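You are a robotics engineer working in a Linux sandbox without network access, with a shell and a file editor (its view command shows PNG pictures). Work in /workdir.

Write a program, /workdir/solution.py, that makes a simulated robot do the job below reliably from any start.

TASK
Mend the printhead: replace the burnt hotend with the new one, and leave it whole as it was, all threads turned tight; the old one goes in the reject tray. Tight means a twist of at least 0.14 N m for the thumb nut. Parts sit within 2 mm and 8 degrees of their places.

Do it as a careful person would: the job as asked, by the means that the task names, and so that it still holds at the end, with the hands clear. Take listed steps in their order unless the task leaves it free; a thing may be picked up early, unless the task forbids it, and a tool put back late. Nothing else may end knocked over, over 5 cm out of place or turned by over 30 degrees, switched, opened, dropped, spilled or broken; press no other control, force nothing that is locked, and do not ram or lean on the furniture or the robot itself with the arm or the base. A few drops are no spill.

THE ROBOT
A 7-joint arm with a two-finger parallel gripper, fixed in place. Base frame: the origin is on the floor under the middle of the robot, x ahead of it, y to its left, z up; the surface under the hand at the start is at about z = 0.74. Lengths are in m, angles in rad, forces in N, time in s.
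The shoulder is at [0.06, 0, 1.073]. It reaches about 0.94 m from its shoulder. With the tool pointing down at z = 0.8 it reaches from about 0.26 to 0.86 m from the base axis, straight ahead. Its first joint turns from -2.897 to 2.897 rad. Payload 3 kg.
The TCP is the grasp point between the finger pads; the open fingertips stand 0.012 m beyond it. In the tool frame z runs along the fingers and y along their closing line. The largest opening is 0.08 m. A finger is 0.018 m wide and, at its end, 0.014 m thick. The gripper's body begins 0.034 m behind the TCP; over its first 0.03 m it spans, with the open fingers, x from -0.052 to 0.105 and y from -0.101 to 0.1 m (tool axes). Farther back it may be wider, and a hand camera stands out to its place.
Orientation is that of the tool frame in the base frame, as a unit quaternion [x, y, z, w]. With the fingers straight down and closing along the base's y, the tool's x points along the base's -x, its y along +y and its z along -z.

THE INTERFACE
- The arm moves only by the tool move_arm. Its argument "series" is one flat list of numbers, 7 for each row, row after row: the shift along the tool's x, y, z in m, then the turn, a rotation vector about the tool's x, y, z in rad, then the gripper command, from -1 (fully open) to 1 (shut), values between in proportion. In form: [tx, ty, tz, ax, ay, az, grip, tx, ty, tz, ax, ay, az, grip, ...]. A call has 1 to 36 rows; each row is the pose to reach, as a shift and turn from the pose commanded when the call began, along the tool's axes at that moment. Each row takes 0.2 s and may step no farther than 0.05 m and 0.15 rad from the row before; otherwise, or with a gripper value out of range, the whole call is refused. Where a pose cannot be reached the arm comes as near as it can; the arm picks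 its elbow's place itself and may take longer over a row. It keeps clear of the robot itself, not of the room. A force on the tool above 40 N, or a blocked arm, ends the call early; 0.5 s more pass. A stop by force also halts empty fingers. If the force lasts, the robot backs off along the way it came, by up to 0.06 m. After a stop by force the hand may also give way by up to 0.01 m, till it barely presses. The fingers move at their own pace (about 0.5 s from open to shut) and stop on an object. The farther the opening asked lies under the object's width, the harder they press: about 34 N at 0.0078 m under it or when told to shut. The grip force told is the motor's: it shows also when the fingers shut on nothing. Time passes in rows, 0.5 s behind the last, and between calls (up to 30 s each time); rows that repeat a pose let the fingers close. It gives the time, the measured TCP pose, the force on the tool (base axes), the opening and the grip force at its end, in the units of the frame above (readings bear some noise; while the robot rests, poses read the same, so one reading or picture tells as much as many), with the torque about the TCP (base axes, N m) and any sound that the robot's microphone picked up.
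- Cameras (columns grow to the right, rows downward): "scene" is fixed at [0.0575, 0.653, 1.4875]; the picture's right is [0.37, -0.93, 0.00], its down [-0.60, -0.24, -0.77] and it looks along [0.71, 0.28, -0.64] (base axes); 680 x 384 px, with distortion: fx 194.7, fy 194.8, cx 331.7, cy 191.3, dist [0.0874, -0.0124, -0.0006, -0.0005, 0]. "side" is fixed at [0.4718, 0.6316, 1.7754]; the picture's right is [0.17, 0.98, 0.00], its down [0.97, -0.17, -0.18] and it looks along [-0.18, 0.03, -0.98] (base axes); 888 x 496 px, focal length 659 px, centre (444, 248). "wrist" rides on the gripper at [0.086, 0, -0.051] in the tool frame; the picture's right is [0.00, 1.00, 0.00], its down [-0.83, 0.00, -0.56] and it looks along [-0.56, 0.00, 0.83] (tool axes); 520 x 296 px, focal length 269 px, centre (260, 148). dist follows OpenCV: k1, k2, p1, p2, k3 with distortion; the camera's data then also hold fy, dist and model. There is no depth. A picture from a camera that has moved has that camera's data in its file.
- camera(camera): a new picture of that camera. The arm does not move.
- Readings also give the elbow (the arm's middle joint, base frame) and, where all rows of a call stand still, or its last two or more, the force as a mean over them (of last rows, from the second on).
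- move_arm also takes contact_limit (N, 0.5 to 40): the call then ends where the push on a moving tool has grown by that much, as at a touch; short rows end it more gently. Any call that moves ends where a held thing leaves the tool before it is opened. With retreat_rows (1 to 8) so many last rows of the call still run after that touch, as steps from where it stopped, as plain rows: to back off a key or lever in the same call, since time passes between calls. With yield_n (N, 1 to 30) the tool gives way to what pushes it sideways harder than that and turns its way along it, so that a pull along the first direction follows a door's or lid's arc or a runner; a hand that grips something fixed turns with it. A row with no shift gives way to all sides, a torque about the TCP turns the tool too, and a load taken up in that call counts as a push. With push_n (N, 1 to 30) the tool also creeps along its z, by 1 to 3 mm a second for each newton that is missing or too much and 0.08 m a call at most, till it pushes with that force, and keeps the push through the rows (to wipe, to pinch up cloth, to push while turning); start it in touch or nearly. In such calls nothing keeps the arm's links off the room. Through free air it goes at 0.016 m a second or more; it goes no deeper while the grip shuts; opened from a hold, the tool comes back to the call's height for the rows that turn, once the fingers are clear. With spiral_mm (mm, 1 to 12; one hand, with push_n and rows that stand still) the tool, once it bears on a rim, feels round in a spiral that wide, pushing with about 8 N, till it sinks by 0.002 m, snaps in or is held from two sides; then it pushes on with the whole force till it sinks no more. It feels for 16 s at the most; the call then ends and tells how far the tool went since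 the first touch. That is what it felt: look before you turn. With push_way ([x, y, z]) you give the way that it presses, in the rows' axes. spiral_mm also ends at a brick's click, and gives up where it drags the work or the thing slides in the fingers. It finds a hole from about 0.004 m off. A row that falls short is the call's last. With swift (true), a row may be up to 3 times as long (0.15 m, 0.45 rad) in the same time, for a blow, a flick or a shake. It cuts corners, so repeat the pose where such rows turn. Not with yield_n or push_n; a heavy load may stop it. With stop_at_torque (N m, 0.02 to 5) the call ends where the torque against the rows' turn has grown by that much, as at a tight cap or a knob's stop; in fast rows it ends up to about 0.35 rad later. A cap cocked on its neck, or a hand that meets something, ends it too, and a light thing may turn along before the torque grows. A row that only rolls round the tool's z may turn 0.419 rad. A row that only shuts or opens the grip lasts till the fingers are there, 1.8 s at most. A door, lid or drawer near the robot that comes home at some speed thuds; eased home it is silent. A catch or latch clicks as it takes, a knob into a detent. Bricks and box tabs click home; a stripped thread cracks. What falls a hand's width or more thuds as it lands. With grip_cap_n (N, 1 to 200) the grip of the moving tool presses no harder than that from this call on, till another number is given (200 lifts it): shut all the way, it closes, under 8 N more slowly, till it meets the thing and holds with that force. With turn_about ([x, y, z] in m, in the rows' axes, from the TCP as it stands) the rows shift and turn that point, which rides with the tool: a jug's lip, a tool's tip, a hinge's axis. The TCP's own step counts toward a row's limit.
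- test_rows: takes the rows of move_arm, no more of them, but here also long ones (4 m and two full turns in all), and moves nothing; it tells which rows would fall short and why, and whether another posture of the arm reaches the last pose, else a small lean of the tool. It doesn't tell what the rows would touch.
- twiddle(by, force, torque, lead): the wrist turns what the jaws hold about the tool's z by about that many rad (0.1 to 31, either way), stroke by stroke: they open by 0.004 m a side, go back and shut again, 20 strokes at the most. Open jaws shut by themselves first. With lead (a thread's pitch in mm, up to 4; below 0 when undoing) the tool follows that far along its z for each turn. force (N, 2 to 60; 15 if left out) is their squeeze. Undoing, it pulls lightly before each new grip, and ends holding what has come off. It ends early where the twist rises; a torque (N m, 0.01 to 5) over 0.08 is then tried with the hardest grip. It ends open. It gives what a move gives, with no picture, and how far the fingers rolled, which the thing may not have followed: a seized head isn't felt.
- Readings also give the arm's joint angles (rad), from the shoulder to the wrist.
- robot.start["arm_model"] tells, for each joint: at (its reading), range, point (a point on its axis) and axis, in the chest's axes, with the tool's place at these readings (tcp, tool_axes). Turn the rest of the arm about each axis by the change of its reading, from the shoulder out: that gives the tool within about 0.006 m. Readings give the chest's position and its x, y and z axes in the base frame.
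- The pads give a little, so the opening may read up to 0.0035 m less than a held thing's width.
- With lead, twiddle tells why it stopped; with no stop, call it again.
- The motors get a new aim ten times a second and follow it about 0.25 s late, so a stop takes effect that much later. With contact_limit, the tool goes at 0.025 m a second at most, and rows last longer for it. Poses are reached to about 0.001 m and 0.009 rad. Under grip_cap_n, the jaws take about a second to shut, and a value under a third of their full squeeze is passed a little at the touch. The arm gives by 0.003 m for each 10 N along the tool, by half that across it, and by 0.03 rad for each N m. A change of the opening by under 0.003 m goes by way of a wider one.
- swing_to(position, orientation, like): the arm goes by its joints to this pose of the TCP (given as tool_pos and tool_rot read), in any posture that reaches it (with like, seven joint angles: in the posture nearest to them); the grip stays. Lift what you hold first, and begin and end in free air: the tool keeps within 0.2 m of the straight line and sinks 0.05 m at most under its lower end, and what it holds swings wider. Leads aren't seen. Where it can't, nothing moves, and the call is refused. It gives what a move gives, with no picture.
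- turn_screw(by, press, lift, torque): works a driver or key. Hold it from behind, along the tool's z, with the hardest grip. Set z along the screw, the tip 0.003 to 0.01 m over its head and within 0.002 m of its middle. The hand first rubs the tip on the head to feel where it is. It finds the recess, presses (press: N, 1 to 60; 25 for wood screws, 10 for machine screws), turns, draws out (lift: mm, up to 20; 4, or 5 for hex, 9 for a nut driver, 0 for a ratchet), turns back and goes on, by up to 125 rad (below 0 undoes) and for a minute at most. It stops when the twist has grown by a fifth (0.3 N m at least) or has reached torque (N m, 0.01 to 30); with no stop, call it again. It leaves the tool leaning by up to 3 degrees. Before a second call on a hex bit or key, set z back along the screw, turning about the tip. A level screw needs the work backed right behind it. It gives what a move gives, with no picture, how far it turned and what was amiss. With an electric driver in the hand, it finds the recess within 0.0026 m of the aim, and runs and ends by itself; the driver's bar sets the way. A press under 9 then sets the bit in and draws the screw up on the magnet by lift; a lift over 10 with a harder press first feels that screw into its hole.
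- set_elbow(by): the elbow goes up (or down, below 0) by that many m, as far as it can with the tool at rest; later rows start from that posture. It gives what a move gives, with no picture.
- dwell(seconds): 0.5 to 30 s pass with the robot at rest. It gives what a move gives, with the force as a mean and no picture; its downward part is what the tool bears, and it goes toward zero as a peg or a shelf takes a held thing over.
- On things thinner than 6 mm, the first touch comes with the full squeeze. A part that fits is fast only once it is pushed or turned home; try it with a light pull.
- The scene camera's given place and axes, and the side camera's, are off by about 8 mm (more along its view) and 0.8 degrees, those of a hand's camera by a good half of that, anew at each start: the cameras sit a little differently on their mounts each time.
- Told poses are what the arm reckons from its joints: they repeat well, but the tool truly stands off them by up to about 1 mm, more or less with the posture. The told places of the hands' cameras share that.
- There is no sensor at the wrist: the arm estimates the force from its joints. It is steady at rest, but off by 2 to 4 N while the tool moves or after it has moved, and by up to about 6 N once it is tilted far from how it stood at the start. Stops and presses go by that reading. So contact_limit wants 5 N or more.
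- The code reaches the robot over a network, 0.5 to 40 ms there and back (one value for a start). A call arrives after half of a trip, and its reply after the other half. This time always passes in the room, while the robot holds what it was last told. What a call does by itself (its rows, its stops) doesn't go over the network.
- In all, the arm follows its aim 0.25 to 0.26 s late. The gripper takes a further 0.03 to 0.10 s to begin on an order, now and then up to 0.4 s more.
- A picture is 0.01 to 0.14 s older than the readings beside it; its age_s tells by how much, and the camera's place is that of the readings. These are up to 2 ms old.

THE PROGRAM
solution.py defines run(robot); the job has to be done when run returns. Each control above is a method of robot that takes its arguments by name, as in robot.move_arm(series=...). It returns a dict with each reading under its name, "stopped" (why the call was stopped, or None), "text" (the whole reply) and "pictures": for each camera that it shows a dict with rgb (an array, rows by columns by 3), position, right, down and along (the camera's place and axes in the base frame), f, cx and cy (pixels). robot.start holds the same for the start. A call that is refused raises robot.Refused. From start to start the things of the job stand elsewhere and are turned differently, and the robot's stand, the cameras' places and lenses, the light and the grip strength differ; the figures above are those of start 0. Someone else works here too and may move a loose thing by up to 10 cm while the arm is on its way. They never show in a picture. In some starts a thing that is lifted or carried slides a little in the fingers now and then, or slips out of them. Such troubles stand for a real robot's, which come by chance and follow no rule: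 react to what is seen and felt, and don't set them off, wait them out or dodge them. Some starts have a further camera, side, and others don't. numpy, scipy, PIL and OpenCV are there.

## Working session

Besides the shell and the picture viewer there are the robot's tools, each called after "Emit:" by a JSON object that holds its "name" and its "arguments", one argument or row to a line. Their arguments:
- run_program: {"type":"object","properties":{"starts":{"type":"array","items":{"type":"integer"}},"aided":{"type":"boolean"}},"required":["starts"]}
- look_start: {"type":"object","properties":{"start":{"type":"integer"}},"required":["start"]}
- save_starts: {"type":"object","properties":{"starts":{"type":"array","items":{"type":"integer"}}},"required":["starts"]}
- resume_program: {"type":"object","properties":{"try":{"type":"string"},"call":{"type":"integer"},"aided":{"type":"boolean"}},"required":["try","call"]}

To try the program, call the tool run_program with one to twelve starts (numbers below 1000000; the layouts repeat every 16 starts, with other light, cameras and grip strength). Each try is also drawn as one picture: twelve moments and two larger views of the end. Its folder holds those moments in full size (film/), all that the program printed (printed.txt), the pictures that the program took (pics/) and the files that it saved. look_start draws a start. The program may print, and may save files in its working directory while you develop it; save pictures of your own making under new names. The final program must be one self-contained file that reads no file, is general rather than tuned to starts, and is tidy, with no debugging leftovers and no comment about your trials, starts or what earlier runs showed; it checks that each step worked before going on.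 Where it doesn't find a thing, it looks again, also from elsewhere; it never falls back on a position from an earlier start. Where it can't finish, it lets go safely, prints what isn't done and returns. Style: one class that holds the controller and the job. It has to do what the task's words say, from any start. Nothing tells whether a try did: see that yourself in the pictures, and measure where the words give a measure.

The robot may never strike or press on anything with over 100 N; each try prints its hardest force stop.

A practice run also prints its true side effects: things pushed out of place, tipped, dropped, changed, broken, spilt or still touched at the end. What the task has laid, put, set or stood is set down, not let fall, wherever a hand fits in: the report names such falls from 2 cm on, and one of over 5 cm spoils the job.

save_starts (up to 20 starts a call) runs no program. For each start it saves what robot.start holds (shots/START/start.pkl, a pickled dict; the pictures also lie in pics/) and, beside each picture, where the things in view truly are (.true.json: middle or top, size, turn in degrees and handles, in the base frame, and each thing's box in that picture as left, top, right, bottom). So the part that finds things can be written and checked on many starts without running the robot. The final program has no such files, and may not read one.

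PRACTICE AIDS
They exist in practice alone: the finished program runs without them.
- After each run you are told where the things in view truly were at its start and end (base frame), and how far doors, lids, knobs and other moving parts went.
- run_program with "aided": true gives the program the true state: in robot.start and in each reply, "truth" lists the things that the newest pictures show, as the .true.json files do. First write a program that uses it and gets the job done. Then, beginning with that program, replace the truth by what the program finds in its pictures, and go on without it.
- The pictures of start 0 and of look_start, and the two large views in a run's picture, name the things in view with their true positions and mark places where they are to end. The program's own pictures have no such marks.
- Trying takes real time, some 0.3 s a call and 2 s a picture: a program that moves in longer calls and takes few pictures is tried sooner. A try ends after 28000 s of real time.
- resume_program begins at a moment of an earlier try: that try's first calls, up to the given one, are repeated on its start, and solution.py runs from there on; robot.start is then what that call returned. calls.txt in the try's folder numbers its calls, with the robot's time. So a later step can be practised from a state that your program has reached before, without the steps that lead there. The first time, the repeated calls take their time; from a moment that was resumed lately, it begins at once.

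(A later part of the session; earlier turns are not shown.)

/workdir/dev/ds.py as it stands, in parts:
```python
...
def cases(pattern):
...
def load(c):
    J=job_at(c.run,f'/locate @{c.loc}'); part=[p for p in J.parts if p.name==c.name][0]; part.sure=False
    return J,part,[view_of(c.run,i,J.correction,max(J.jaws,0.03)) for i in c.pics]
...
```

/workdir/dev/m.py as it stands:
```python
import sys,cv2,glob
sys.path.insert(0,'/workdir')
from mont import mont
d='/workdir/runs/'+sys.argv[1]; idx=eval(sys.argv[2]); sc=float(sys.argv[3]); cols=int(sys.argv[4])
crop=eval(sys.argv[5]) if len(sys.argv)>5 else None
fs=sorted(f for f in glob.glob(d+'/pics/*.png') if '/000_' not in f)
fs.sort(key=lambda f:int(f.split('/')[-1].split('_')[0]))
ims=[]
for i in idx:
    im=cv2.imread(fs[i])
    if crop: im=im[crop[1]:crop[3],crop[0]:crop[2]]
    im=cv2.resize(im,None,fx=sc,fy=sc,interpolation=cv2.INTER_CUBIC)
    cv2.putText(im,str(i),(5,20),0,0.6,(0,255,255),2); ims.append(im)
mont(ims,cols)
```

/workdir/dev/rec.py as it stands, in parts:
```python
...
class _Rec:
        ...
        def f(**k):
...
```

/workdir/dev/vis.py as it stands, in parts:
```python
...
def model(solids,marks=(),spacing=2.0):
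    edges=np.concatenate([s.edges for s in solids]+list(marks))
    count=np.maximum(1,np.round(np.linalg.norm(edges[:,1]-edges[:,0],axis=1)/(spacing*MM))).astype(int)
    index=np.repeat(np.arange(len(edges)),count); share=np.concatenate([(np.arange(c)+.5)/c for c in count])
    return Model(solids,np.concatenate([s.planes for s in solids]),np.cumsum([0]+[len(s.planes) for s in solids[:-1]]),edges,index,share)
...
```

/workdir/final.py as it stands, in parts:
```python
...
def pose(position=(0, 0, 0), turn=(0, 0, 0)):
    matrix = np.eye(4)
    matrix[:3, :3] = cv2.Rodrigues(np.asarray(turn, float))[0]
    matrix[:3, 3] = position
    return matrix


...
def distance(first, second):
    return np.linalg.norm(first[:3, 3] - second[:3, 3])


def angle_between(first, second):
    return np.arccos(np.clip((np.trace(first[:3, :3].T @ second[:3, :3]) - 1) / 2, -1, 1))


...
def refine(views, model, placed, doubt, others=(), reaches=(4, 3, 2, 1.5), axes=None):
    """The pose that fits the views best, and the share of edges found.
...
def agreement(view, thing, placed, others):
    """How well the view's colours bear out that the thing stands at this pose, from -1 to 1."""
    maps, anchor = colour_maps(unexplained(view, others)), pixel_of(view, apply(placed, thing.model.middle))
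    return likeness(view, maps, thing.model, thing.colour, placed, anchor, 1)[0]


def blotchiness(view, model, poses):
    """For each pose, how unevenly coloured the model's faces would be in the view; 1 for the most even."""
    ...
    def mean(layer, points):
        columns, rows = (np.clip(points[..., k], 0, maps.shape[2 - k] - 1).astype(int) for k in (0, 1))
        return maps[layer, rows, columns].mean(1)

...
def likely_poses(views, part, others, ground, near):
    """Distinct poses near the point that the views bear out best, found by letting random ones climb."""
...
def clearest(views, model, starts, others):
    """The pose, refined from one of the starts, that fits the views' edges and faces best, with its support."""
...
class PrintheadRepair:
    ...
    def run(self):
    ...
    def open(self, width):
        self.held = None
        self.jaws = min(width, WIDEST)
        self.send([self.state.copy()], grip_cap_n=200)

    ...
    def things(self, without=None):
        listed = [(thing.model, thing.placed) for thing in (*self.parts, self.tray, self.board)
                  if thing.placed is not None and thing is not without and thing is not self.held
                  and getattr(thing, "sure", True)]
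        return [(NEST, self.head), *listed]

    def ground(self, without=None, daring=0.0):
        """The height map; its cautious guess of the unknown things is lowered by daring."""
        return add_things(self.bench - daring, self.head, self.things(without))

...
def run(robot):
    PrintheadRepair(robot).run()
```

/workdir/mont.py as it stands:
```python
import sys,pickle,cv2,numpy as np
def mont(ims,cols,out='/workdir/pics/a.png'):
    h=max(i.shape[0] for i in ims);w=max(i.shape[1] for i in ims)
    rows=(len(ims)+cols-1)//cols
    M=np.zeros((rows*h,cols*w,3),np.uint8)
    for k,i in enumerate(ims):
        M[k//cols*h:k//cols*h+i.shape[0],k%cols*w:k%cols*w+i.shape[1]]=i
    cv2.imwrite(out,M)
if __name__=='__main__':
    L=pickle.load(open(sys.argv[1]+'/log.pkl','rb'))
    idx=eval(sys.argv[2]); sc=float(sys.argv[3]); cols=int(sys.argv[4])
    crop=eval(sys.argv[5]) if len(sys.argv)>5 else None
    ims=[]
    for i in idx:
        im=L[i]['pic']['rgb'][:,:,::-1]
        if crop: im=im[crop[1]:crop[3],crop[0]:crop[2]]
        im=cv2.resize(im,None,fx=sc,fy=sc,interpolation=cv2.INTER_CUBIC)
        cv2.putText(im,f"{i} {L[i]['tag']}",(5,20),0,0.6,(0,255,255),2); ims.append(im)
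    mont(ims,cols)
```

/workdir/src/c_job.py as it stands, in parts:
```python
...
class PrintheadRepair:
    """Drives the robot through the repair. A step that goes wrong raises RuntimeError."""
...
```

```bash
cd /workdir && sed -n 301,405p runs/026_start46/trace.txt | cut -c1-190 | grep -v "^ *look\|travel" | head -90; python3 dev/m.py 026_start46 "[34,55,56,64,65,66,67,68,69,70,71,72]" 0.9 3
```

```text
==== fit the clamp call 354 t 596.3 q [0.86, 0.817, 0.269, 1.457, -0.25, 0.902, 0.422]
> fit(clamp) call 354
  > fetch(clamp) call 354
    > pick(clamp) call 354
      plan_grasp(clamp) = G(tool([47.2, -159.7, 21.2] yaw 179.6 lean 0.1) w11.8 c0.00 True)
      > take_hold(clamp, G(tool([47.2, -159.7, 21.2] yaw 179.6 lean 0.1) w11.8 c0.00 True)) call 354
          best_fit() = (pose([44.3, -159.8, 0.6] zxy [-0.3, -0.1, 0.2]), 0.8346)
          agreement() = 0.9014
        confirm(clamp, .) = True pic 55
        feel(tool([46.9, -159.8, 27.2] yaw 179.7 lean 0.2), 0.0025) = False err [0.59, 0.73, -0.11] 0.17 F [1.0, 1.0, 1.3]
        aim(tool([46.9, -159.8, 27.2] yaw 179.7 lean 0.2), 0.0005) = None err [-0.11, -0.4, -0.31] 0.47 F [0.6, 0.8, 0.7]
        feel(tool([46.9, -159.8, 21.2] yaw 179.7 lean 0.2)) = True err [-0.23, -0.11, 4.39] 0.47 F [-0.1, 0.8, 1.1]
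        > review(clamp) call 365
            best_fit() = (pose([-11.1, -122.2, 0.6] zxy [29.9, 0.4, 0.2]), 0.03514)
            agreement() = -0.7518
          confirm(front thumb nut, .) = False pic 56
          > locate(front thumb nut) call 368
            recognise(., front thumb nut, [72], [8], <function PrintheadRepair.oddness.<local) = (1.53, tool([66.1, -139.6, 28.6] yaw -132.6 lean 0.5))
            > measure(front thumb nut, [0.3525, 0.4862, 0.7521], .) call 370
              find_pose() = (tool([65.9, -139.7, 29.7] yaw -24.4 lean 1.2), 0.8825)
            measure() = tool([65.9, -139.7, 29.7] yaw -24.4 lean 1.2)
            best_fit() = (pose([59.0, -100.0, 0.6] zxy [-30.7, 0.4, 0.2]), 0.9011)
            agreement() = 0.8295
          confirm(rear thumb nut, .) = True pic 60
            best_fit() = (pose([149.4, -25.3, 0.1] zxy [-0.4, 0.1, 0.3]), 0.9564)
            agreement() = 0.7854
          confirm(cowl, .) = True pic 61
            best_fit() = (pose([-45.3, -160.2, 0.4] zxy [-0.1, -0.0, 0.4]), 0.9685)
            agreement() = 0.9091
          confirm(fan, .) = True pic 62
            best_fit() = (pose([109.4, 97.7, 15.9] zxy [0.9, 1.6, 0.6]), 0.7503)
            agreement() = 0.4776
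          confirm(burnt hotend, .) = True pic 63
      ! take_hold: the fingers met something on the way in
> fit(clamp) call 382
  > fetch(clamp) call 382
    > locate(clamp) call 382
      recognise(., clamp, [96], [9], <function PrintheadRepair.oddness.<local) = (1.742, pose([44.6, -159.8, 0.9] zxy [179.7, -1.4, -0.1]))
      > measure(clamp, [0.3229, 0.4872, 0.7452], .) call 384
        find_pose() = (pose([44.7, -159.6, 0.7] zxy [179.8, -1.7, -0.1]), 0.8337)
      measure() = pose([44.7, -159.6, 0.7] zxy [179.8, -1.7, -0.1])
    > pick(clamp) call 388
      plan_grasp(clamp) = G(tool([44.7, -159.8, 16.9] yaw 77.8 lean 0.1) w43.8 c0.57 False)
      > take_hold(clamp, G(tool([44.7, -159.8, 16.9] yaw 77.8 lean 0.1) w43.8 c0.57 False)) call 388
          best_fit() = (pose([44.9, -159.6, 0.7] zxy [-0.2, 1.7, 0.1]), 0.7678)
          agreement() = 0.9333
        confirm(clamp, .) = True pic 67
        feel(tool([44.9, -159.7, 22.9] yaw 77.8 lean 0.1), 0.0025) = False err [0.18, -0.2, 0.55] 0.18 F [0.9, -0.2, 2.2]
        aim(tool([44.9, -159.7, 22.9] yaw 77.8 lean 0.1), 0.0005) = None err [-0.25, 0.22, -0.05] 0.18 F [0.2, -0.6, 0.8]
        feel(tool([44.9, -159.7, 16.9] yaw 77.8 lean 0.1)) = False err [-0.31, 0.29, -0.35] 0.16 F [1.2, 1.2, 3.0]
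        shut(7) = 0.0451
        shut(18) = 0.0451
      inspect(clamp) = . in_hand [0.03, 0.01, 15.94] [-1.7, 0.0, 89.9] pic 68
    > set_down(clamp, [120]) call 399
      plan_placing(clamp, [120]) = tool([30.0, -189.8, 16.1] yaw 90.0 lean 0.0)
      inspect(clamp) = . in_hand [0.03, 0.01, 15.94] [-1.7, 0.0, 89.9] pic 69
      feel(tool([30.0, -189.8, 24.1] yaw 90.0 lean 0.0), 0.0025) = False err [0.01, -0.38, -0.02] 0.35 F [0.8, -0.3, 0.2]
      feel(tool([30.0, -189.8, 10.1] yaw 90.0 lean 0.0)) = True err [-0.13, 0.05, 6.48] 0.35 F [1.3, 0.4, -1.0]
    > locate(clamp) call 406
      recognise(., clamp, [96], [9], <function PrintheadRepair.oddness.<local) = (1.647, pose([29.9, -190.1, 0.8] zxy [-168.4, -0.8, -0.1]))
      > measure(clamp, [0.291, 0.4764, 0.7451], .) call 408
        find_pose() = (tool([29.9, -190.2, 13.7] yaw -168.4 lean 1.3), 0.7732)
      measure() = tool([29.9, -190.2, 13.7] yaw -168.4 lean 1.3)
    > pick(clamp) call 412
      plan_grasp(clamp) = G(tool([29.0, -185.8, 19.1] yaw -78.4 lean 20.0) w43.8 c0.99 False)
      > take_hold(clamp, G(tool([29.0, -185.8, 19.1] yaw -78.4 lean 20.0) w43.8 c0.99 False)) call 412
          best_fit() = (tool([28.8, -190.7, 13.7] yaw -168.6 lean 1.0), 0.7724)
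          agreement() = 0.5755
        confirm(clamp, .) = True pic 73
        feel(tool([27.5, -184.2, 24.7] yaw -78.6 lean 20.3), 0.0025) = False err [-0.29, -0.2, -0.2] 0.11 F [2.6, 0.6, 0.4]
        aim(tool([27.5, -184.2, 24.7] yaw -78.6 lean 20.3), 0.0005) = None err [-0.29, -0.2, -0.2] 0.11 F [2.6, 0.6, 0.4]
        feel(tool([27.9, -186.3, 19.1] yaw -78.6 lean 20.3)) = False err [-0.53, 0.15, -0.67] 0.11 F [1.0, 0.8, -0.4]
        shut(7) = 0.0437
        shut(18) = 0.0437
      inspect(clamp) = . in_hand [-2.74, -0.16, 6.41] [159.4, 0.4, -89.0] pic 74
    > set_down(clamp, [120]) call 423
      plan_placing(clamp, [120]) = tool([156.5, -130.2, 17.6] yaw -180.0 lean 45.0)
ELBOW [0.208, 1.004, 0.965, 1.909, -0.824, 1.155, -2.503] [0.885, 0.644, 0.227, 1.965, -0.115, 0.908, -2.941]
      # set_elbow call 424 t 721.2 w 0.0437 ['out of reach, approached as far as the arm can: row 1']
      inspect(clamp) = . in_hand [-3.18, -0.1, 5.88] [158.9, 0.6, -89.6] pic 75
      feel(tool([156.5, -130.2, 25.3] yaw -180.0 lean 45.0), 0.0025) = False err [-0.39, -0.12, -1.01] 0.42 F [-1.9, -1.4, 3.0]
      feel(tool([156.5, -130.2, 11.3] yaw -180.0 lean 45.0)) = True err [0.53, -0.18, 7.09] 0.36 F [-1.6, -1.0, 1.9]
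    > locate(clamp) call 431
      recognise(., clamp, [96], [9], <function PrintheadRepair.oddness.<local) = (1.691, pose([173.9, -128.8, 6.2] zxy [-100.1, 89.9, 9.2]))
      > measure(clamp, [0.4314, 0.4218, 0.744], .) call 433
ELBOW [1.738, 0.466, -0.853, 2.253, 0.583, 0.651, -0.319] [1.4, 0.349, -0.524, 2.272, 0.305, 0.583, -0.131]
          # set_elbow call 434 t 743.0 w 0.0548 ['out of reach, approached as far as the arm can: row 1']
        find_pose() = (pose([173.9, -129.5, 6.9] zxy [-119.9, -89.3, 150.9]), 0.751)
```

View /workdir/pics/a.png

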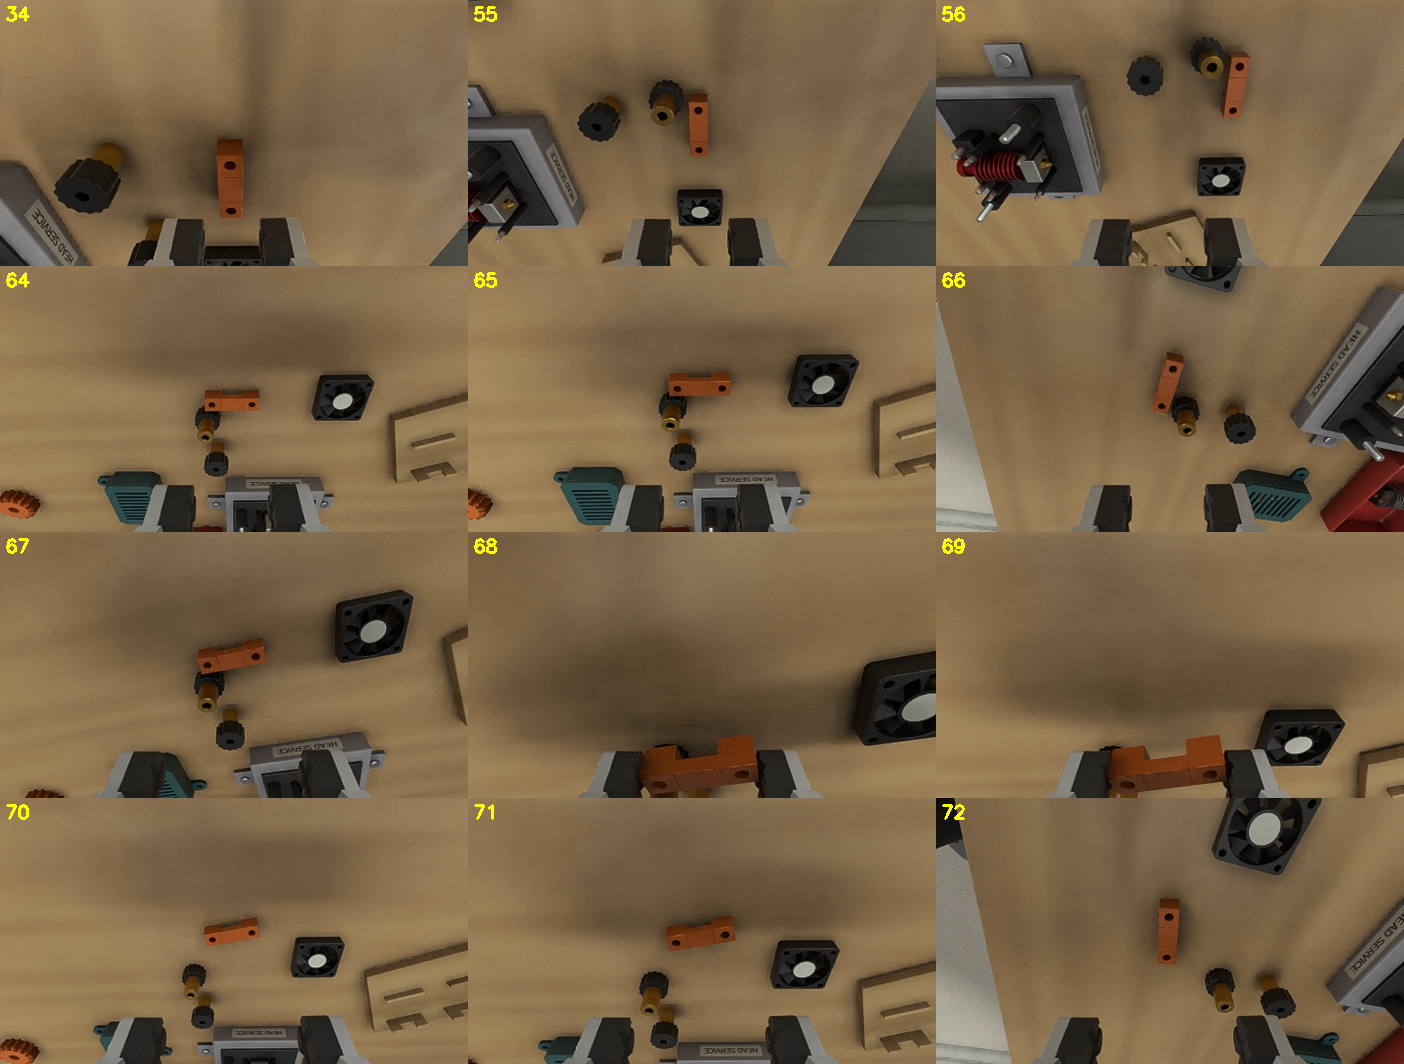

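```bash
cd /workdir && cat dev/ds.py; cat dev/t13.py; cat dev/lg.py; cat dev/rec.py
```

```text
"""Dataset of measure() calls from recorded runs."""
import re,glob,pickle,os
from dev.lg import *
def parse(s):
    m=re.search(r'pose\(\[(.*?)\] zxy \[(.*?)\]\)',s)
    if not m: return None
    T=np.eye(4); T[:3,3]=np.array(eval(m.group(1)))/1000; T[:3,:3]=Rotation.from_euler('ZXY',eval(m.group(2)),degrees=True).as_matrix(); return T
def cases(pattern):
    out=[]
    for d in sorted(glob.glob('/workdir/runs/'+pattern)):
        run=os.path.basename(d)
        if not os.path.exists(d+'/trace.txt'): continue
        T=open(d+'/trace.txt').read().split('\n'); loc=None
        for k,l in enumerate(T):
            m=re.search(r'> locate\((.*?)\) call (\d+)',l)
            if m: loc=m.group(2); first=None; n=0
            if loc and first is None and 'look(' in l and ' pic ' in l: first=int(l.split('pic ')[1])
            m=re.search(r'> measure\((.*?), (pose|tool)',l)
            if m and loc:
                ind=len(l)-len(l.lstrip()); ps=[]; res=None; mid=None
                for x in T[k+1:]:
                    if len(x)-len(x.lstrip())<=ind:
                        if x.strip().startswith('measure()'): res=x.split('= ')[1]
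                        break
                    if 'look(' in x and ' pic ' in x: ps.append(int(x.split('pic ')[1])); mid=np.array(eval(re.search(r'look\((\[.*?\])',x).group(1)))
                if ps: out.append(Record(run=run,loc=loc,name=m.group(1),pics=[ps[0]-1]+ps,res=res,mid=mid,nth=n)); n+=1
    return out
def load(c):
    J=job_at(c.run,f'/locate @{c.loc}'); part=[p for p in J.parts if p.name==c.name][0]; part.sure=False
    return J,part,[view_of(c.run,i,J.correction,max(J.jaws,0.03)) for i in c.pics]
if __name__=='__main__':
    for k,c in enumerate(cases(sys.argv[1])):
        if c.nth<2: print(k,c.run[-2:],c.loc,c.name,c.pics,c.res)
from dev.ds import *
import time,final
pat,sel=sys.argv[1],sys.argv[2]
C=cases(pat); ks=[k for k in range(len(C)) if C[k].res!='None'] if sel=='ok' else eval(sel)
if len(sys.argv)>3: ks=ks[int(sys.argv[3])::2]
for k in ks:
    c=C[k]; J,part,views=load(c); t0=time.time()
    T,s=find_pose(views,part,J.things(part),J.ground(part),c.mid); e=''
    o=parse(c.res or '')
    if o is not None: o=J.head@o; e='d %.1f a %.1f'%(distance(o,T)*1000,np.degrees(min(angle_between(T@t,o) for t in part.twins)))
    elif c.res and c.res.startswith('tool'): e='d %.1f'%(np.linalg.norm(np.array(eval(re.search(r'\[.*?\]',c.res).group(0)))-(inverse(J.head)@T)[:3,3]*1000))
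    print(k,c.run[-2:],c.name[:9],len(views),'%.0fs %.2f'%(time.time()-t0,s),fmt(J,T),e,flush=True)
"""Views of a recorded run, from its pics folder."""
import sys,glob,json,cv2,numpy as np
sys.path.insert(0,'/workdir')
from final import *
from mont import mont
def files(run):
    fs=[f for f in glob.glob('/workdir/runs/'+run+'/pics/*.png') if '/000_' not in f]
    return sorted(fs,key=lambda f:int(f.split('/')[-1].split('_')[0]))
def pic(run,i):
    f=files(run)[i]; d=json.load(open(f[:-4]+'.json')); d['rgb']=cv2.imread(f)[:,:,::-1].copy(); return d
def overlay(view,items,sc=2,crop=None,rgb=None,others=()):
    im=np.clip(view.image if rgb is None else rgb,0,255).astype(np.uint8)[:,:,::-1]
    x0,y0,x1,y1=crop or (0,0,im.shape[1],im.shape[0])
    im=cv2.resize(im[y0:y1,x0:x1],None,fx=sc,fy=sc,interpolation=cv2.INTER_CUBIC)
    for k,(m,p) in enumerate(items):
        _,px,_=visible_edges(view,m,p,[*others,*[it for j,it in enumerate(items) if j!=k]])
        for q in (px-(x0,y0)+0.5)*sc-0.5: cv2.circle(im,(int(round(q[0])),int(round(q[1]))),1 if sc>3 else 0,[(0,255,0),(255,255,0),(0,255,255),(255,0,255)][k%4],-1)
    return im
def calibrated(run):
    """A job with head and correction, from the survey's pictures."""
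    import os,pickle
    J=PrintheadRepair(Record(start=dict(tool_pos=[.4,0,1],tool_rot=[0,1,0,0])))
    for p in J.parts: p.seated=p.sure=p is not J.new
    c=f'/tmp/cal_{run}.pkl'
    if not os.path.exists(c):
        whole=Record(model=J.assembly(),colour=TEAL); vs=[view_of(run,i,np.eye(4)) for i in (1,6,7,8,9)]
        _,placed=recognise(vs[0],whole,rests_of(whole.model,[np.eye(4)],[BENCH],36))
        placed,_=best_fit(vs[0],whole.model,[placed,placed@HALF_TURN@pose((0,1.5*MM,0))],(5,5,5,.1,.1,4),play=3)
        J.place_head(pose((*placed[:2,3],0.7394),(0,0,heading(placed)))); J.calibrate(vs); J.calibrate(vs)
        pickle.dump((J.head,J.correction),open(c,'wb'))
    h,J.correction=pickle.load(open(c,'rb')); J.place_head(h); return J
def view_of(run,i,corr,width=0.03):
    p=pic(run,i); v=make_view(p,corr); v.rgb=p['rgb']
    cam=pose(CAMERA); cam[:3,:3]=np.c_[[0,1,0],np.cross(unit(SIGHT),[0,1,0])*-1,unit(SIGHT)]
    if np.linalg.det(cam[:3,:3])<0: cam[:3,1]*=-1
    v.tool=v.told@inverse(cam); v.fingers=[(FINGER,v.tool@f@pose((0,width/2,0))) for f in (np.eye(4),HALF_TURN)]
    return v
def fmt(J,T):
    L=inverse(J.head)@T; return '%s %s'%((L[:3,3]*1000).round(1).tolist(),Rotation.from_matrix(L[:3,:3]).as_euler('ZXY',degrees=True).round(1).tolist())
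def job_at(run,step):
    import pickle,zlib
    st=pickle.load(open(f'/workdir/runs/{run}/states.pkl','rb')); name=[n for n in st if step in n][0]; _,s=pickle.loads(st[name][1])
    j=PrintheadRepair(Record(start=dict(tool_pos=[.4,0,1],tool_rot=[0,1,0,0])))
    j.head,j.correction,j.jaws,j.grasp,j.failed_grasps=s['head'],s['correction'],s['jaws'],s['grasp'],s['failed']
    j.bench=np.frombuffer(zlib.decompress(s['bench']),np.uint8).reshape(j.bench.shape).astype(np.float32)/500
    for p,v in zip(j.parts,s['parts']): p.placed,p.seated,p.sure=v
    j.tray.placed,j.board.placed=s['tray'],s['board']; j.held=None if s['held'] is None else j.parts[s['held']]
    return j


# ======== development recorder (not part of the final program) ========
import pickle as _pickle, traceback as _tb, time as _time, zlib as _zlib
_out=[None]
def _p(*a):
    if _out[0] is None: _out[0]=open('trace.txt','w')
    print(*a,file=_out[0],flush=True)
def _f(v):
    if isinstance(v,np.ndarray) and v.shape==(4,4):
        H=_job[0].head if _job[0] is not None and _job[0].head is not None else np.eye(4); L=inverse(H)@v
        if L[2,2]<-0.6: return 'tool(%s yaw %.1f lean %.1f)'%((L[:3,3]*1000).round(1).tolist(),np.degrees(heading(L@DOWN)),np.degrees(lean_of(L)))
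        return 'pose(%s zxy %s)'%((L[:3,3]*1000).round(1).tolist(),Rotation.from_matrix(L[:3,:3]).as_euler('ZXY',degrees=True).round(1).tolist())
    if isinstance(v,Record):
        if hasattr(v,'name'): return v.name
        if hasattr(v,'tool'): return 'G(%s w%.1f c%.2f %s)'%(_f(v.tool),getattr(v,'width',0)*1000,v.cost,getattr(v,'usual',''))
        return '.'
    if isinstance(v,(float,np.floating)): return '%.4g'%v
    if isinstance(v,tuple): return '('+', '.join(map(_f,v))+')'
    if isinstance(v,np.ndarray) and v.size<10: return str(v.round(4).tolist())
    if isinstance(v,(list,np.ndarray)): return '[%d]'%len(v)
    return str(v)[:40]
_job=[None]; _depth=[0]; _n=[0,0]
def _wrap(fn,name,pre,args=True):
    def w(*a,**k):
        s=', '.join(_f(x) for x in a if x is not _job[0]) if args else ''
        if pre: _p('  '*_depth[0]+f'> {name}({s}) call {_n[0]}')
        if name in('locate','pick','set_down'): _states[f"{_drop['step']} /{name} @{_n[0]}"]=(_n[0],_pickle.dumps((_drop['step'],_snap(_job[0])))); _pickle.dump(_states,open('states.pkl','wb'))
        _depth[0]+=1
        try: r=fn(*a,**k)
        except Exception as e:
            if getattr(e,'_told',0)==0: _p('  '*(_depth[0]-1)+f'! {name}: {e}'+('' if isinstance(e,RuntimeError) else _tb.format_exc()))
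            e._told=1; raise
        finally: _depth[0]-=1
        if not pre or r is not None:
            extra=''
            if name in('feel','aim'):
                e=inverse(_job[0].head)[:3,:3]@(_job[0].measured()-a[1])[:3,3]*1000
                extra=f' err {e.round(2).tolist()} {np.degrees(angle_between(_job[0].measured(),a[1])):.2f} F {_job[0].reading["contact_force"]}'
            if name=='inspect':
                L=_job[0].grasp.in_hand; extra=f' in_hand {(L[:3,3]*1000).round(2).tolist()} {(Rotation.from_matrix(L[:3,:3]@DOWN[:3,:3]).as_euler("xyz",degrees=True)).round(1).tolist()}'
            _p('  '*_depth[0]+f'{name}({s if not pre else ""}) = {_f(r)}{extra}'+(f' pic {_n[1]-1}' if name in('look','inspect','confirm') else ''))
        return r
    return w
def _trace():
    for n in 'survey take_off discard fit fetch pick take_hold set_down insert press_home unscrew tighten locate measure touch_top calibrate find_tray nut_rise find_head withdraw check_tray review make_room'.split():
        if hasattr(PrintheadRepair,n): setattr(PrintheadRepair,n,_wrap(getattr(PrintheadRepair,n),n,True))
    for n in 'feel aim shut look plan_grasp plan_placing confirm inspect stroke_range lies_in_tray resists'.split():
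        if hasattr(PrintheadRepair,n): setattr(PrintheadRepair,n,_wrap(getattr(PrintheadRepair,n),n,False))
    g=globals(); r0=g['refine']; g['agreement']=_wrap(g['agreement'],'agreement',False,False); rec=g['recognise']; bf=g['best_fit']; rt=_wrap(r0,'refine',False,False)
    def quiet(fn):
        def w(*a,**k):
            old=g['refine'],g['best_fit']; g['refine'],g['best_fit']=r0,bf
            try: return fn(*a,**k)
            finally: g['refine'],g['best_fit']=old
        return w
    for m in ('inspect','nut_rise'): setattr(PrintheadRepair,m,quiet(getattr(PrintheadRepair,m)))
    g['recognise']=_wrap(quiet(rec),'recognise',False); g['find_pose']=_wrap(quiet(g['find_pose']),'find_pose',False,False); g['best_fit']=_wrap(quiet(bf),'best_fit',False,False); g['refine']=rt
class _Limit(BaseException): pass
class _Rec:
    def __init__(s,r): s._r=r; s.Refused=r.Refused; s.start=r.start; s.log=[]
    def __getattr__(s,n):
        def f(**k):
            if _job[0].reading.get('time',0)-s.start.get('time',0)>_LIMIT: raise _Limit('dev time limit')
            if n=='move_arm' and _drop['arm']:
                _drop['arm']=False; R=np.reshape(k['series'],(-1,7)); c=int(_drop['rng'].integers(1,max(2,len(R)-2))); R=np.r_[R,R[-1:],R[-1:],R[-1:],R[-1:]][:c+5].copy()
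                R[c:c+2,6]=1-2*min(0.08,_job[0].reading['width']+0.012)/0.08; _p('INJECTED DROP',_job[0].held.name,'row',c,'of',len(k['series'])//7); print('(injected drop of',_job[0].held.name,')')
                o=s._r.move_arm(series=R.ravel().tolist(),grip_cap_n=200); _n[0]+=1
                return {**o,'stopped':'the held thing left the tool'}
            try: o=getattr(s._r,n)(**k)
            except s.Refused as e: _p('REFUSED',n,e); raise
            s.log.append((n,k,{a:b for a,b in o.items() if a!='pictures'})); _n[0]+=1; _n[1]+=n=='camera'
            known=('time','tool_pos','tool_rot','contact_force','moment','width','gripper_force','joint','elbow','chest','stops so','mean force')
            x=[l for l in o['text'].split('\n') if l and not l.startswith(known) and "row's line" not in l]
            if n=='set_elbow': _p('ELBOW',_job[0].reading['joint angles'],o['joint angles'])
            if x and n!='camera': _p('  '*_depth[0]+f'# {n} call {_n[0]} t {o.get("time")} w {o.get("width")} {x}')
            return o
        return f
_RESUME=None
_DROP=None
_LIMIT=2000
_drop=dict(arm=False,done=set(),step='',rng=None)
def _drops():
    t0=PrintheadRepair.travel
    def travel(j,target):
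        d=_drop
        if d['rng'] is None: d['rng']=np.random.default_rng(int(abs(j.robot.start['pictures']['wrist']['rgb'].sum()) if 'wrist' in j.robot.start.get('pictures',{}) else 1)+_DROP.get('seed',0))
        if j.held is not None and d['step'] not in d['done'] and any(w in d['step'] for w in _DROP['steps']):
            d['done'].add(d['step']); d['arm']=d['rng'].random()<_DROP['p']
        try: return t0(j,target)
        finally: d['arm']=False
    PrintheadRepair.travel=travel
_states={}
def _snap(j):
    return dict(head=j.head,correction=j.correction,bench=_zlib.compress((j.bench*500).round().astype(np.uint8).tobytes()),jaws=j.jaws,
        parts=[(p.placed,p.seated,p.sure) for p in j.parts],tray=j.tray.placed,board=j.board.placed,
        held=None if j.held is None else [p is j.held for p in j.parts].index(True),grasp=j.grasp,failed=j.failed_grasps,blocked=j.blocked_spots)
def _load(j,s):
    j.head,j.correction,j.jaws,j.grasp,j.failed_grasps=s['head'],s['correction'],s['jaws'],s['grasp'],s['failed']
    j.blocked_spots=s.get('blocked',[])
    j.bench=np.frombuffer(_zlib.decompress(s['bench']),np.uint8).reshape(j.bench.shape).astype(np.float32)/500
    for p,v in zip(j.parts,s['parts']): p.placed,p.seated,p.sure=v
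    j.tray.placed,j.board.placed=s['tray'],s['board']; j.held=None if s['held'] is None else j.parts[s['held']]
def _hook():
    a0=PrintheadRepair.attempt; skip=[_RESUME]
    def attempt(j,name,step,*arguments):
        if skip[0] is not None:
            import base64
            n,s=_pickle.loads(base64.b64decode(skip[0]))
            if n!=name: return True
            _load(j,s); skip[0]=None
        _states[name+f' @{_n[0]}']=(_n[0],_pickle.dumps((name,_snap(j)))); _pickle.dump(_states,open('states.pkl','wb'))
        _drop['step']=name; _p(f'==== {name} call {_n[0]} t {j.reading.get("time")} q {j.reading.get("joint angles")}')
        return a0(j,name,step,*arguments)
    PrintheadRepair.attempt=attempt
def run(robot):
    _trace(); _hook(); _DROP and _drops(); r=_Rec(robot); _job[0]=PrintheadRepair(r)
    try: _job[0].run()
    except _Limit: print('DEV TIME LIMIT')
    finally:
        _p('end time',_job[0].reading.get('time'),'head',_job[0].head[:3,3] if _job[0].head is not None else None,'corr',(_job[0].correction[:3,3]*1000).round(1))
```

```bash
cd /workdir && sed -i "s/m=re.search(r'> measure\\\\((.\*?), (pose|tool)',l)/m=re.search(r'> measure\\\\((.*?), (pose|tool|\\\\[)',l)/" dev/ds.py && grep -n "> measure" dev/ds.py && cat > dev/t15.py <<'EOF'
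from dev.ds import *
import final
from multiprocessing import Pool
C=[c for c in cases(sys.argv[1]) if c.name==sys.argv[2] and c.res not in(None,'None') and len(c.pics)==3]
def work(k):
    c=C[k]
    try: J,part,views=load(c)
    except Exception as e: return None
    others=J.things(part)
    placed,_=clearest(views[-2:],part.model,likely_poses(views,part,others,J.ground(part),c.mid),others)
    m=part.model.middle; V=views[-2:]
    fits=[refine(V,part.model,placed@pose(m)@lie@pose(-m),(3,3,3,10,10,10),others,(5,4,3,2,1.5)) for lie in part.lies]
    poses=[f[0] for f in fits]
    bl=np.mean([blotchiness(v,part.model,poses) for v in V],0)
    ag=[np.mean([agreement(v,part,p,others) for v in V]) for p in poses]
    return c,poses,[f[1] for f in fits],bl,ag
if __name__=='__main__':
    R=[r for r in Pool(2).map(work,range(len(C))) if r]
    pickle.dump(R,open('/tmp/t15_%s.pkl'%sys.argv[2][:4].strip(),'wb'))
    for k,(c,poses,s,bl,ag) in enumerate(R):
        print(k,c.run[:3],c.run[-2:],c.pics[1],' | '.join('up%+.1f s%.2f b%.2f a%.2f'%(p[2,2],a,b,d) for p,a,b,d in zip(poses,s,bl,ag)))
EOF
time PYTHONPATH=. OMP_NUM_THREADS=1 timeout 570 python3 dev/t15.py "02[3-6]*" clamp
```

```text
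18:            m=re.search(r'> measure\((.*?), (pose|tool|\[)',l)Traceback (most recent call last):
  File "/workdir/dev/t15.py", line 1, in <module>
    from dev.ds import *
  File "/workdir/dev/ds.py", line 3, in <module>
    from dev.lg import *
  File "/workdir/dev/lg.py", line 2, in <module>
    import sys,glob,json,cv2,numpy as np
ModuleNotFoundError: No module named 'cv2'

real	0m0.253s
user	0m0.087s
sys	0m0.011s
```

```bash
cd /workdir && echo $PYTHONPATH; time PYTHONPATH=.:$PYTHONPATH OMP_NUM_THREADS=1 timeout 570 python3 dev/t15.py "02[3-6]*" clamp
```

```text
0 025 33 37 up+1.0 s0.77 b1.02 a0.91 | up+0.0 s0.51 b1.10 a0.82 | up-1.0 s0.72 b1.02 a0.88 | up+0.1 s0.53 b1.06 a0.90
1 025 33 63 up+1.0 s0.75 b1.01 a0.93 | up-0.0 s0.60 b1.10 a0.83 | up-1.0 s0.68 b1.00 a0.89 | up-0.0 s0.57 b1.02 a0.90
2 025 38 33 up+1.0 s0.77 b1.03 a0.82 | up-0.1 s0.66 b1.09 a0.83 | up-1.0 s0.73 b1.00 a0.77 | up+0.0 s0.66 b1.04 a0.74
3 025 38 45 up+1.0 s0.80 b1.04 a0.83 | up-0.1 s0.66 b1.09 a0.83 | up-1.0 s0.74 b1.00 a0.77 | up+0.0 s0.64 b1.05 a0.75
4 025 38 48 up+1.0 s0.79 b1.03 a0.83 | up+0.0 s0.70 b1.05 a0.74 | up-1.0 s0.75 b1.00 a0.77 | up-0.1 s0.69 b1.09 a0.83
5 025 38 51 up+1.0 s0.80 b1.03 a0.84 | up-0.1 s0.69 b1.08 a0.84 | up-1.0 s0.75 b1.00 a0.78 | up+0.0 s0.67 b1.04 a0.75
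6 025 38 54 up-1.0 s0.73 b1.00 a0.78 | up-0.1 s0.65 b1.10 a0.83 | up+1.0 s0.77 b1.04 a0.84 | up+0.0 s0.70 b1.05 a0.75
7 025 38 57 up+1.0 s0.76 b1.01 a0.84 | up+0.0 s0.63 b1.03 a0.75 | up-1.0 s0.72 b1.00 a0.78 | up-0.1 s0.65 b1.08 a0.84
8 025 38 60 up+1.0 s0.83 b1.03 a0.83 | up-0.1 s0.70 b1.10 a0.82 | up-1.0 s0.80 b1.00 a0.77 | up+0.0 s0.72 b1.05 a0.74
9 025 38 63 up+1.0 s0.82 b1.03 a0.83 | up-0.1 s0.67 b1.09 a0.83 | up-1.0 s0.78 b1.00 a0.77 | up+0.0 s0.68 b1.05 a0.74
10 025 42 49 up+1.0 s0.77 b1.02 a0.91 | up+0.0 s0.61 b1.06 a0.80 | up-1.0 s0.73 b1.00 a0.84 | up-0.1 s0.66 b1.04 a0.89
11 025 42 55 up+1.0 s0.74 b1.04 a0.92 | up+0.0 s0.58 b1.06 a0.82 | up-1.0 s0.69 b1.00 a0.86 | up-0.1 s0.54 b1.10 a0.91
12 025 46 29 up+0.0 s0.77 b1.01 a0.91 | up+1.0 s0.63 b1.81 a0.89 | up-0.0 s0.77 b1.05 a0.79 | up-1.0 s0.58 b1.16 a0.83
13 025 46 51 up+0.0 s0.72 b1.41 a0.72 | up-1.0 s0.59 b1.94 a0.83 | up-0.0 s0.74 b1.61 a0.83 | up+1.0 s0.59 b2.68 a0.79
14 025 46 57 up-1.0 s0.82 b1.01 a0.92 | up-0.1 s0.65 b1.09 a0.90 | up+1.0 s0.82 b1.33 a0.87 | up+0.1 s0.58 b1.28 a0.82
15 025 46 63 up-1.0 s0.78 b1.00 a0.81 | up-0.1 s0.64 b1.25 a0.73 | up+1.0 s0.80 b1.31 a0.77 | up+0.0 s0.69 b1.04 a0.78
16 025 46 69 up-1.0 s0.83 b1.01 a0.84 | up-0.0 s0.66 b1.07 a0.81 | up+1.0 s0.82 b1.35 a0.79 | up+0.0 s0.57 b1.28 a0.72
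17 025 46 75 up-1.0 s0.84 b1.00 a0.86 | up-0.0 s0.70 b1.06 a0.83 | up+1.0 s0.83 b1.31 a0.81 | up+0.1 s0.62 b1.24 a0.76
18 025 46 81 up-1.0 s0.85 b1.03 a0.83 | up+0.0 s0.57 b1.28 a0.72 | up+1.0 s0.84 b1.38 a0.78 | up-0.0 s0.70 b1.07 a0.80
19 025 46 87 up-1.0 s0.82 b1.00 a0.85 | up-0.1 s0.72 b1.07 a0.83 | up+1.0 s0.82 b1.36 a0.80 | up+0.0 s0.59 b1.27 a0.74
20 025 46 93 up-1.0 s0.83 b1.00 a0.84 | up-0.1 s0.68 b1.07 a0.82 | up+1.0 s0.84 b1.36 a0.79 | up+0.0 s0.60 b1.26 a0.72
21 025 46 99 up-1.0 s0.82 b1.00 a0.85 | up+0.0 s0.56 b1.24 a0.73 | up+1.0 s0.81 b1.35 a0.79 | up-0.0 s0.63 b1.08 a0.82
22 025 46 105 up-1.0 s0.84 b1.00 a0.85 | up+0.0 s0.59 b1.26 a0.74 | up+1.0 s0.84 b1.35 a0.80 | up-0.1 s0.69 b1.08 a0.83
23 025 46 111 up-1.0 s0.82 b1.01 a0.86 | up-0.0 s0.71 b1.07 a0.84 | up+1.0 s0.79 b1.35 a0.80 | up-0.0 s0.59 b1.23 a0.74
24 025 46 117 up-1.0 s0.83 b1.00 a0.84 | up-0.0 s0.60 b1.23 a0.74 | up+1.0 s0.87 b1.31 a0.80 | up+0.0 s0.72 b1.05 a0.81
25 025 46 123 up-1.0 s0.80 b1.00 a0.84 | up-0.0 s0.54 b1.29 a0.72 | up+1.0 s0.83 b1.38 a0.79 | up-0.0 s0.65 b1.09 a0.81
26 026 38 34 up+1.0 s0.82 b1.00 a0.78 | up+0.1 s0.69 b1.09 a0.70 | up-1.0 s0.74 b1.10 a0.75 | up-0.1 s0.63 b1.06 a0.74
27 026 41 54 up-1.0 s0.67 b1.00 a0.85 | up-0.0 s0.57 b1.07 a0.81 | up+1.0 s0.70 b1.04 a0.90 | up-0.1 s0.54 b1.07 a0.88
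28 026 41 60 up-0.0 s0.68 b1.00 a0.88 | up-1.0 s0.49 b1.19 a0.89 | up+0.0 s0.64 b1.56 a0.77 | up+1.0 s0.50 b1.64 a0.83
29 026 41 66 up+1.0 s0.71 b1.03 a0.90 | up+0.0 s0.51 b1.02 a0.81 | up-1.0 s0.69 b1.02 a0.88 | up-0.0 s0.48 b1.14 a0.84
30 026 41 72 up-0.0 s0.66 b1.00 a0.88 | up+1.0 s0.46 b1.62 a0.81 | up+0.0 s0.61 b1.63 a0.75 | up-1.0 s0.49 b1.24 a0.87
31 026 41 78 up-1.0 s0.70 b1.02 a0.88 | up+0.0 s0.53 b1.03 a0.82 | up+1.0 s0.70 b1.04 a0.89 | up-0.0 s0.49 b1.14 a0.84
32 026 41 84 up-0.0 s0.69 b1.00 a0.88 | up+1.0 s0.48 b1.54 a0.82 | up+0.0 s0.63 b1.45 a0.76 | up-1.0 s0.49 b1.15 a0.88
33 026 41 90 up+1.0 s0.71 b1.04 a0.90 | up+0.0 s0.51 b1.01 a0.81 | up-1.0 s0.67 b1.02 a0.88 | up-0.0 s0.49 b1.13 a0.84
34 026 44 52 up-0.0 s0.80 b1.38 a0.87 | up+1.0 s0.55 b2.10 a0.85 | up-0.0 s0.79 b1.38 a0.77 | up-1.0 s0.56 b1.42 a0.87
35 026 44 58 up-0.0 s0.76 b1.08 a0.79 | up+1.0 s0.70 b1.87 a0.88 | up+0.0 s0.77 b1.12 a0.91 | up-1.0 s0.66 b1.21 a0.84
36 026 44 64 up+0.0 s0.75 b1.00 a0.91 | up+1.0 s0.63 b1.77 a0.88 | up-0.0 s0.74 b1.43 a0.79 | up-1.0 s0.59 b1.50 a0.85
37 026 44 70 up+1.0 s0.85 b1.06 a0.90 | up+0.0 s0.60 b1.03 a0.81 | up-1.0 s0.79 b1.02 a0.87 | up-0.1 s0.59 b1.13 a0.86
38 026 46 65 up+1.0 s0.83 b1.03 a0.75 | up-0.0 s0.62 b1.06 a0.69 | up-1.0 s0.77 b1.01 a0.73 | up+0.1 s0.60 b1.01 a0.72
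39 026 46 71 up-1.0 s0.77 b1.00 a0.85 | up+0.0 s0.62 b1.09 a0.80 | up+1.0 s0.82 b1.06 a0.89 | up-0.0 s0.59 b1.11 a0.85
40 026 46 86 up-0.0 s0.77 b1.33 a0.90 | up+1.0 s0.62 b2.17 a0.84 | up-0.0 s0.74 b1.92 a0.79 | up-1.0 s0.58 b1.52 a0.88
41 026 46 92 up+1.0 s0.79 b1.03 a0.80 | up+0.0 s0.63 b1.08 a0.73 | up-1.0 s0.69 b1.00 a0.77 | up-0.1 s0.57 b1.11 a0.78
42 026 49 44 up+1.0 s0.90 b1.04 a0.88 | up-0.0 s0.71 b1.06 a0.85 | up-1.0 s0.79 b1.00 a0.84 | up+0.0 s0.67 b1.08 a0.79
43 026 53 30 up-0.0 s0.65 b1.05 a0.71 | up-1.0 s0.49 b1.28 a0.69 | up+0.0 s0.60 b1.00 a0.58 | up+1.0 s0.47 b1.61 a0.66
44 026 53 36 up+0.0 s0.67 b1.00 a0.89 | up-1.0 s0.49 b1.17 a0.81 | up-0.0 s0.71 b1.13 a0.76 | up+1.0 s0.56 b1.70 a0.87
45 026 53 56 up-0.0 s0.65 b1.27 a0.77 | up+1.0 s0.45 b2.08 a0.75 | up-0.0 s0.64 b1.32 a0.68 | up-1.0 s0.50 b1.37 a0.76
46 026 53 62 up+1.0 s0.68 b1.07 a0.90 | up-0.1 s0.44 b1.15 a0.86 | up-1.0 s0.61 b1.01 a0.88 | up+0.0 s0.40 b1.04 a0.81
real	2m38.438s
user	4m44.766s
sys	0m8.180s
```

```bash
cd /workdir && cat > dev/t16.py <<'EOF'
from dev.ds import *
from multiprocessing import Pool
C=[c for c in cases(sys.argv[1]) if c.name!='clamp' and c.res not in(None,'None') and len(c.pics)==3]
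def work(k):
    c=C[k]
    try: J,part,views=load(c)
    except Exception as e: return None
    if part is J.new and int(c.loc)<60: return None
    others=J.things(part); m=part.model.middle; V=views[-2:]
    def table(starts):
        fits=[refine(V,part.model,s,(3,3,3,10,10,10),others,(5,4,3,2,1.5)) for s in starts]
        most=max(f[1] for f in fits); fits=[f for f in fits if f[1]>most-0.2]
        poses=[f[0] for f in fits]
        return poses,np.array([f[1] for f in fits]),np.mean([blotchiness(v,part.model,poses) for v in V],0),np.array([np.mean([agreement(v,part,p,others) for v in V]) for p in poses])
    t1=table(likely_poses(views,part,others,J.ground(part),c.mid))
    placed=t1[0][np.argmax(t1[1]-t1[2])]
    t2=table([placed@pose(m)@lie@pose(-m) for lie in part.lies])
    return c,t1,t2
if __name__=='__main__':
    print(len(C),flush=True)
    R=[r for r in Pool(2).map(work,range(len(C))) if r]
    pickle.dump(R,open('/tmp/t16.pkl','wb'))
EOF
time OMP_NUM_THREADS=1 python3 dev/t16.py "026*"; cat > dev/t17.py <<'EOF'
from dev.ds import *
R=pickle.load(open('/tmp/t16.pkl','rb')); P={p.name:p for p in PrintheadRepair(Record(start=dict(tool_pos=[.4,0,1],tool_rot=[0,1,0,0]))).parts}
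print(len(R))
for k,(c,t1,t2) in enumerate(R):
    for n,(poses,s,b,a) in enumerate((t1,t2)):
        up=np.array([p[2,2] for p in poses])
        i,j=np.argmax(s-b),np.argmax(s+a-np.maximum(b,1.07)+0.02*up)
        part=P[c.name]; ang=np.degrees(min(angle_between(poses[i]@t,poses[j]) for t in part.twins))
        if ang>16 or distance(poses[i]@pose(part.model.middle),poses[j]@pose(part.model.middle))>0.002:
            print(k,n,c.run[-2:],c.name[:9],c.pics[1],'ang %.0f'%ang,*['| up%+.2f s%.2f b%.2f a%.2f'%(up[q],s[q],b[q],a[q]) for q in (i,j)])
EOF
python3 dev/t17.py
```

```text
94
82
1 0 32 new hoten 41 ang 76 | up-0.99 s0.77 b1.00 a0.76 | up+0.14 s0.74 b1.08 a0.82
real	4m52.269s
user	8m54.557s
sys	0m13.336s
```

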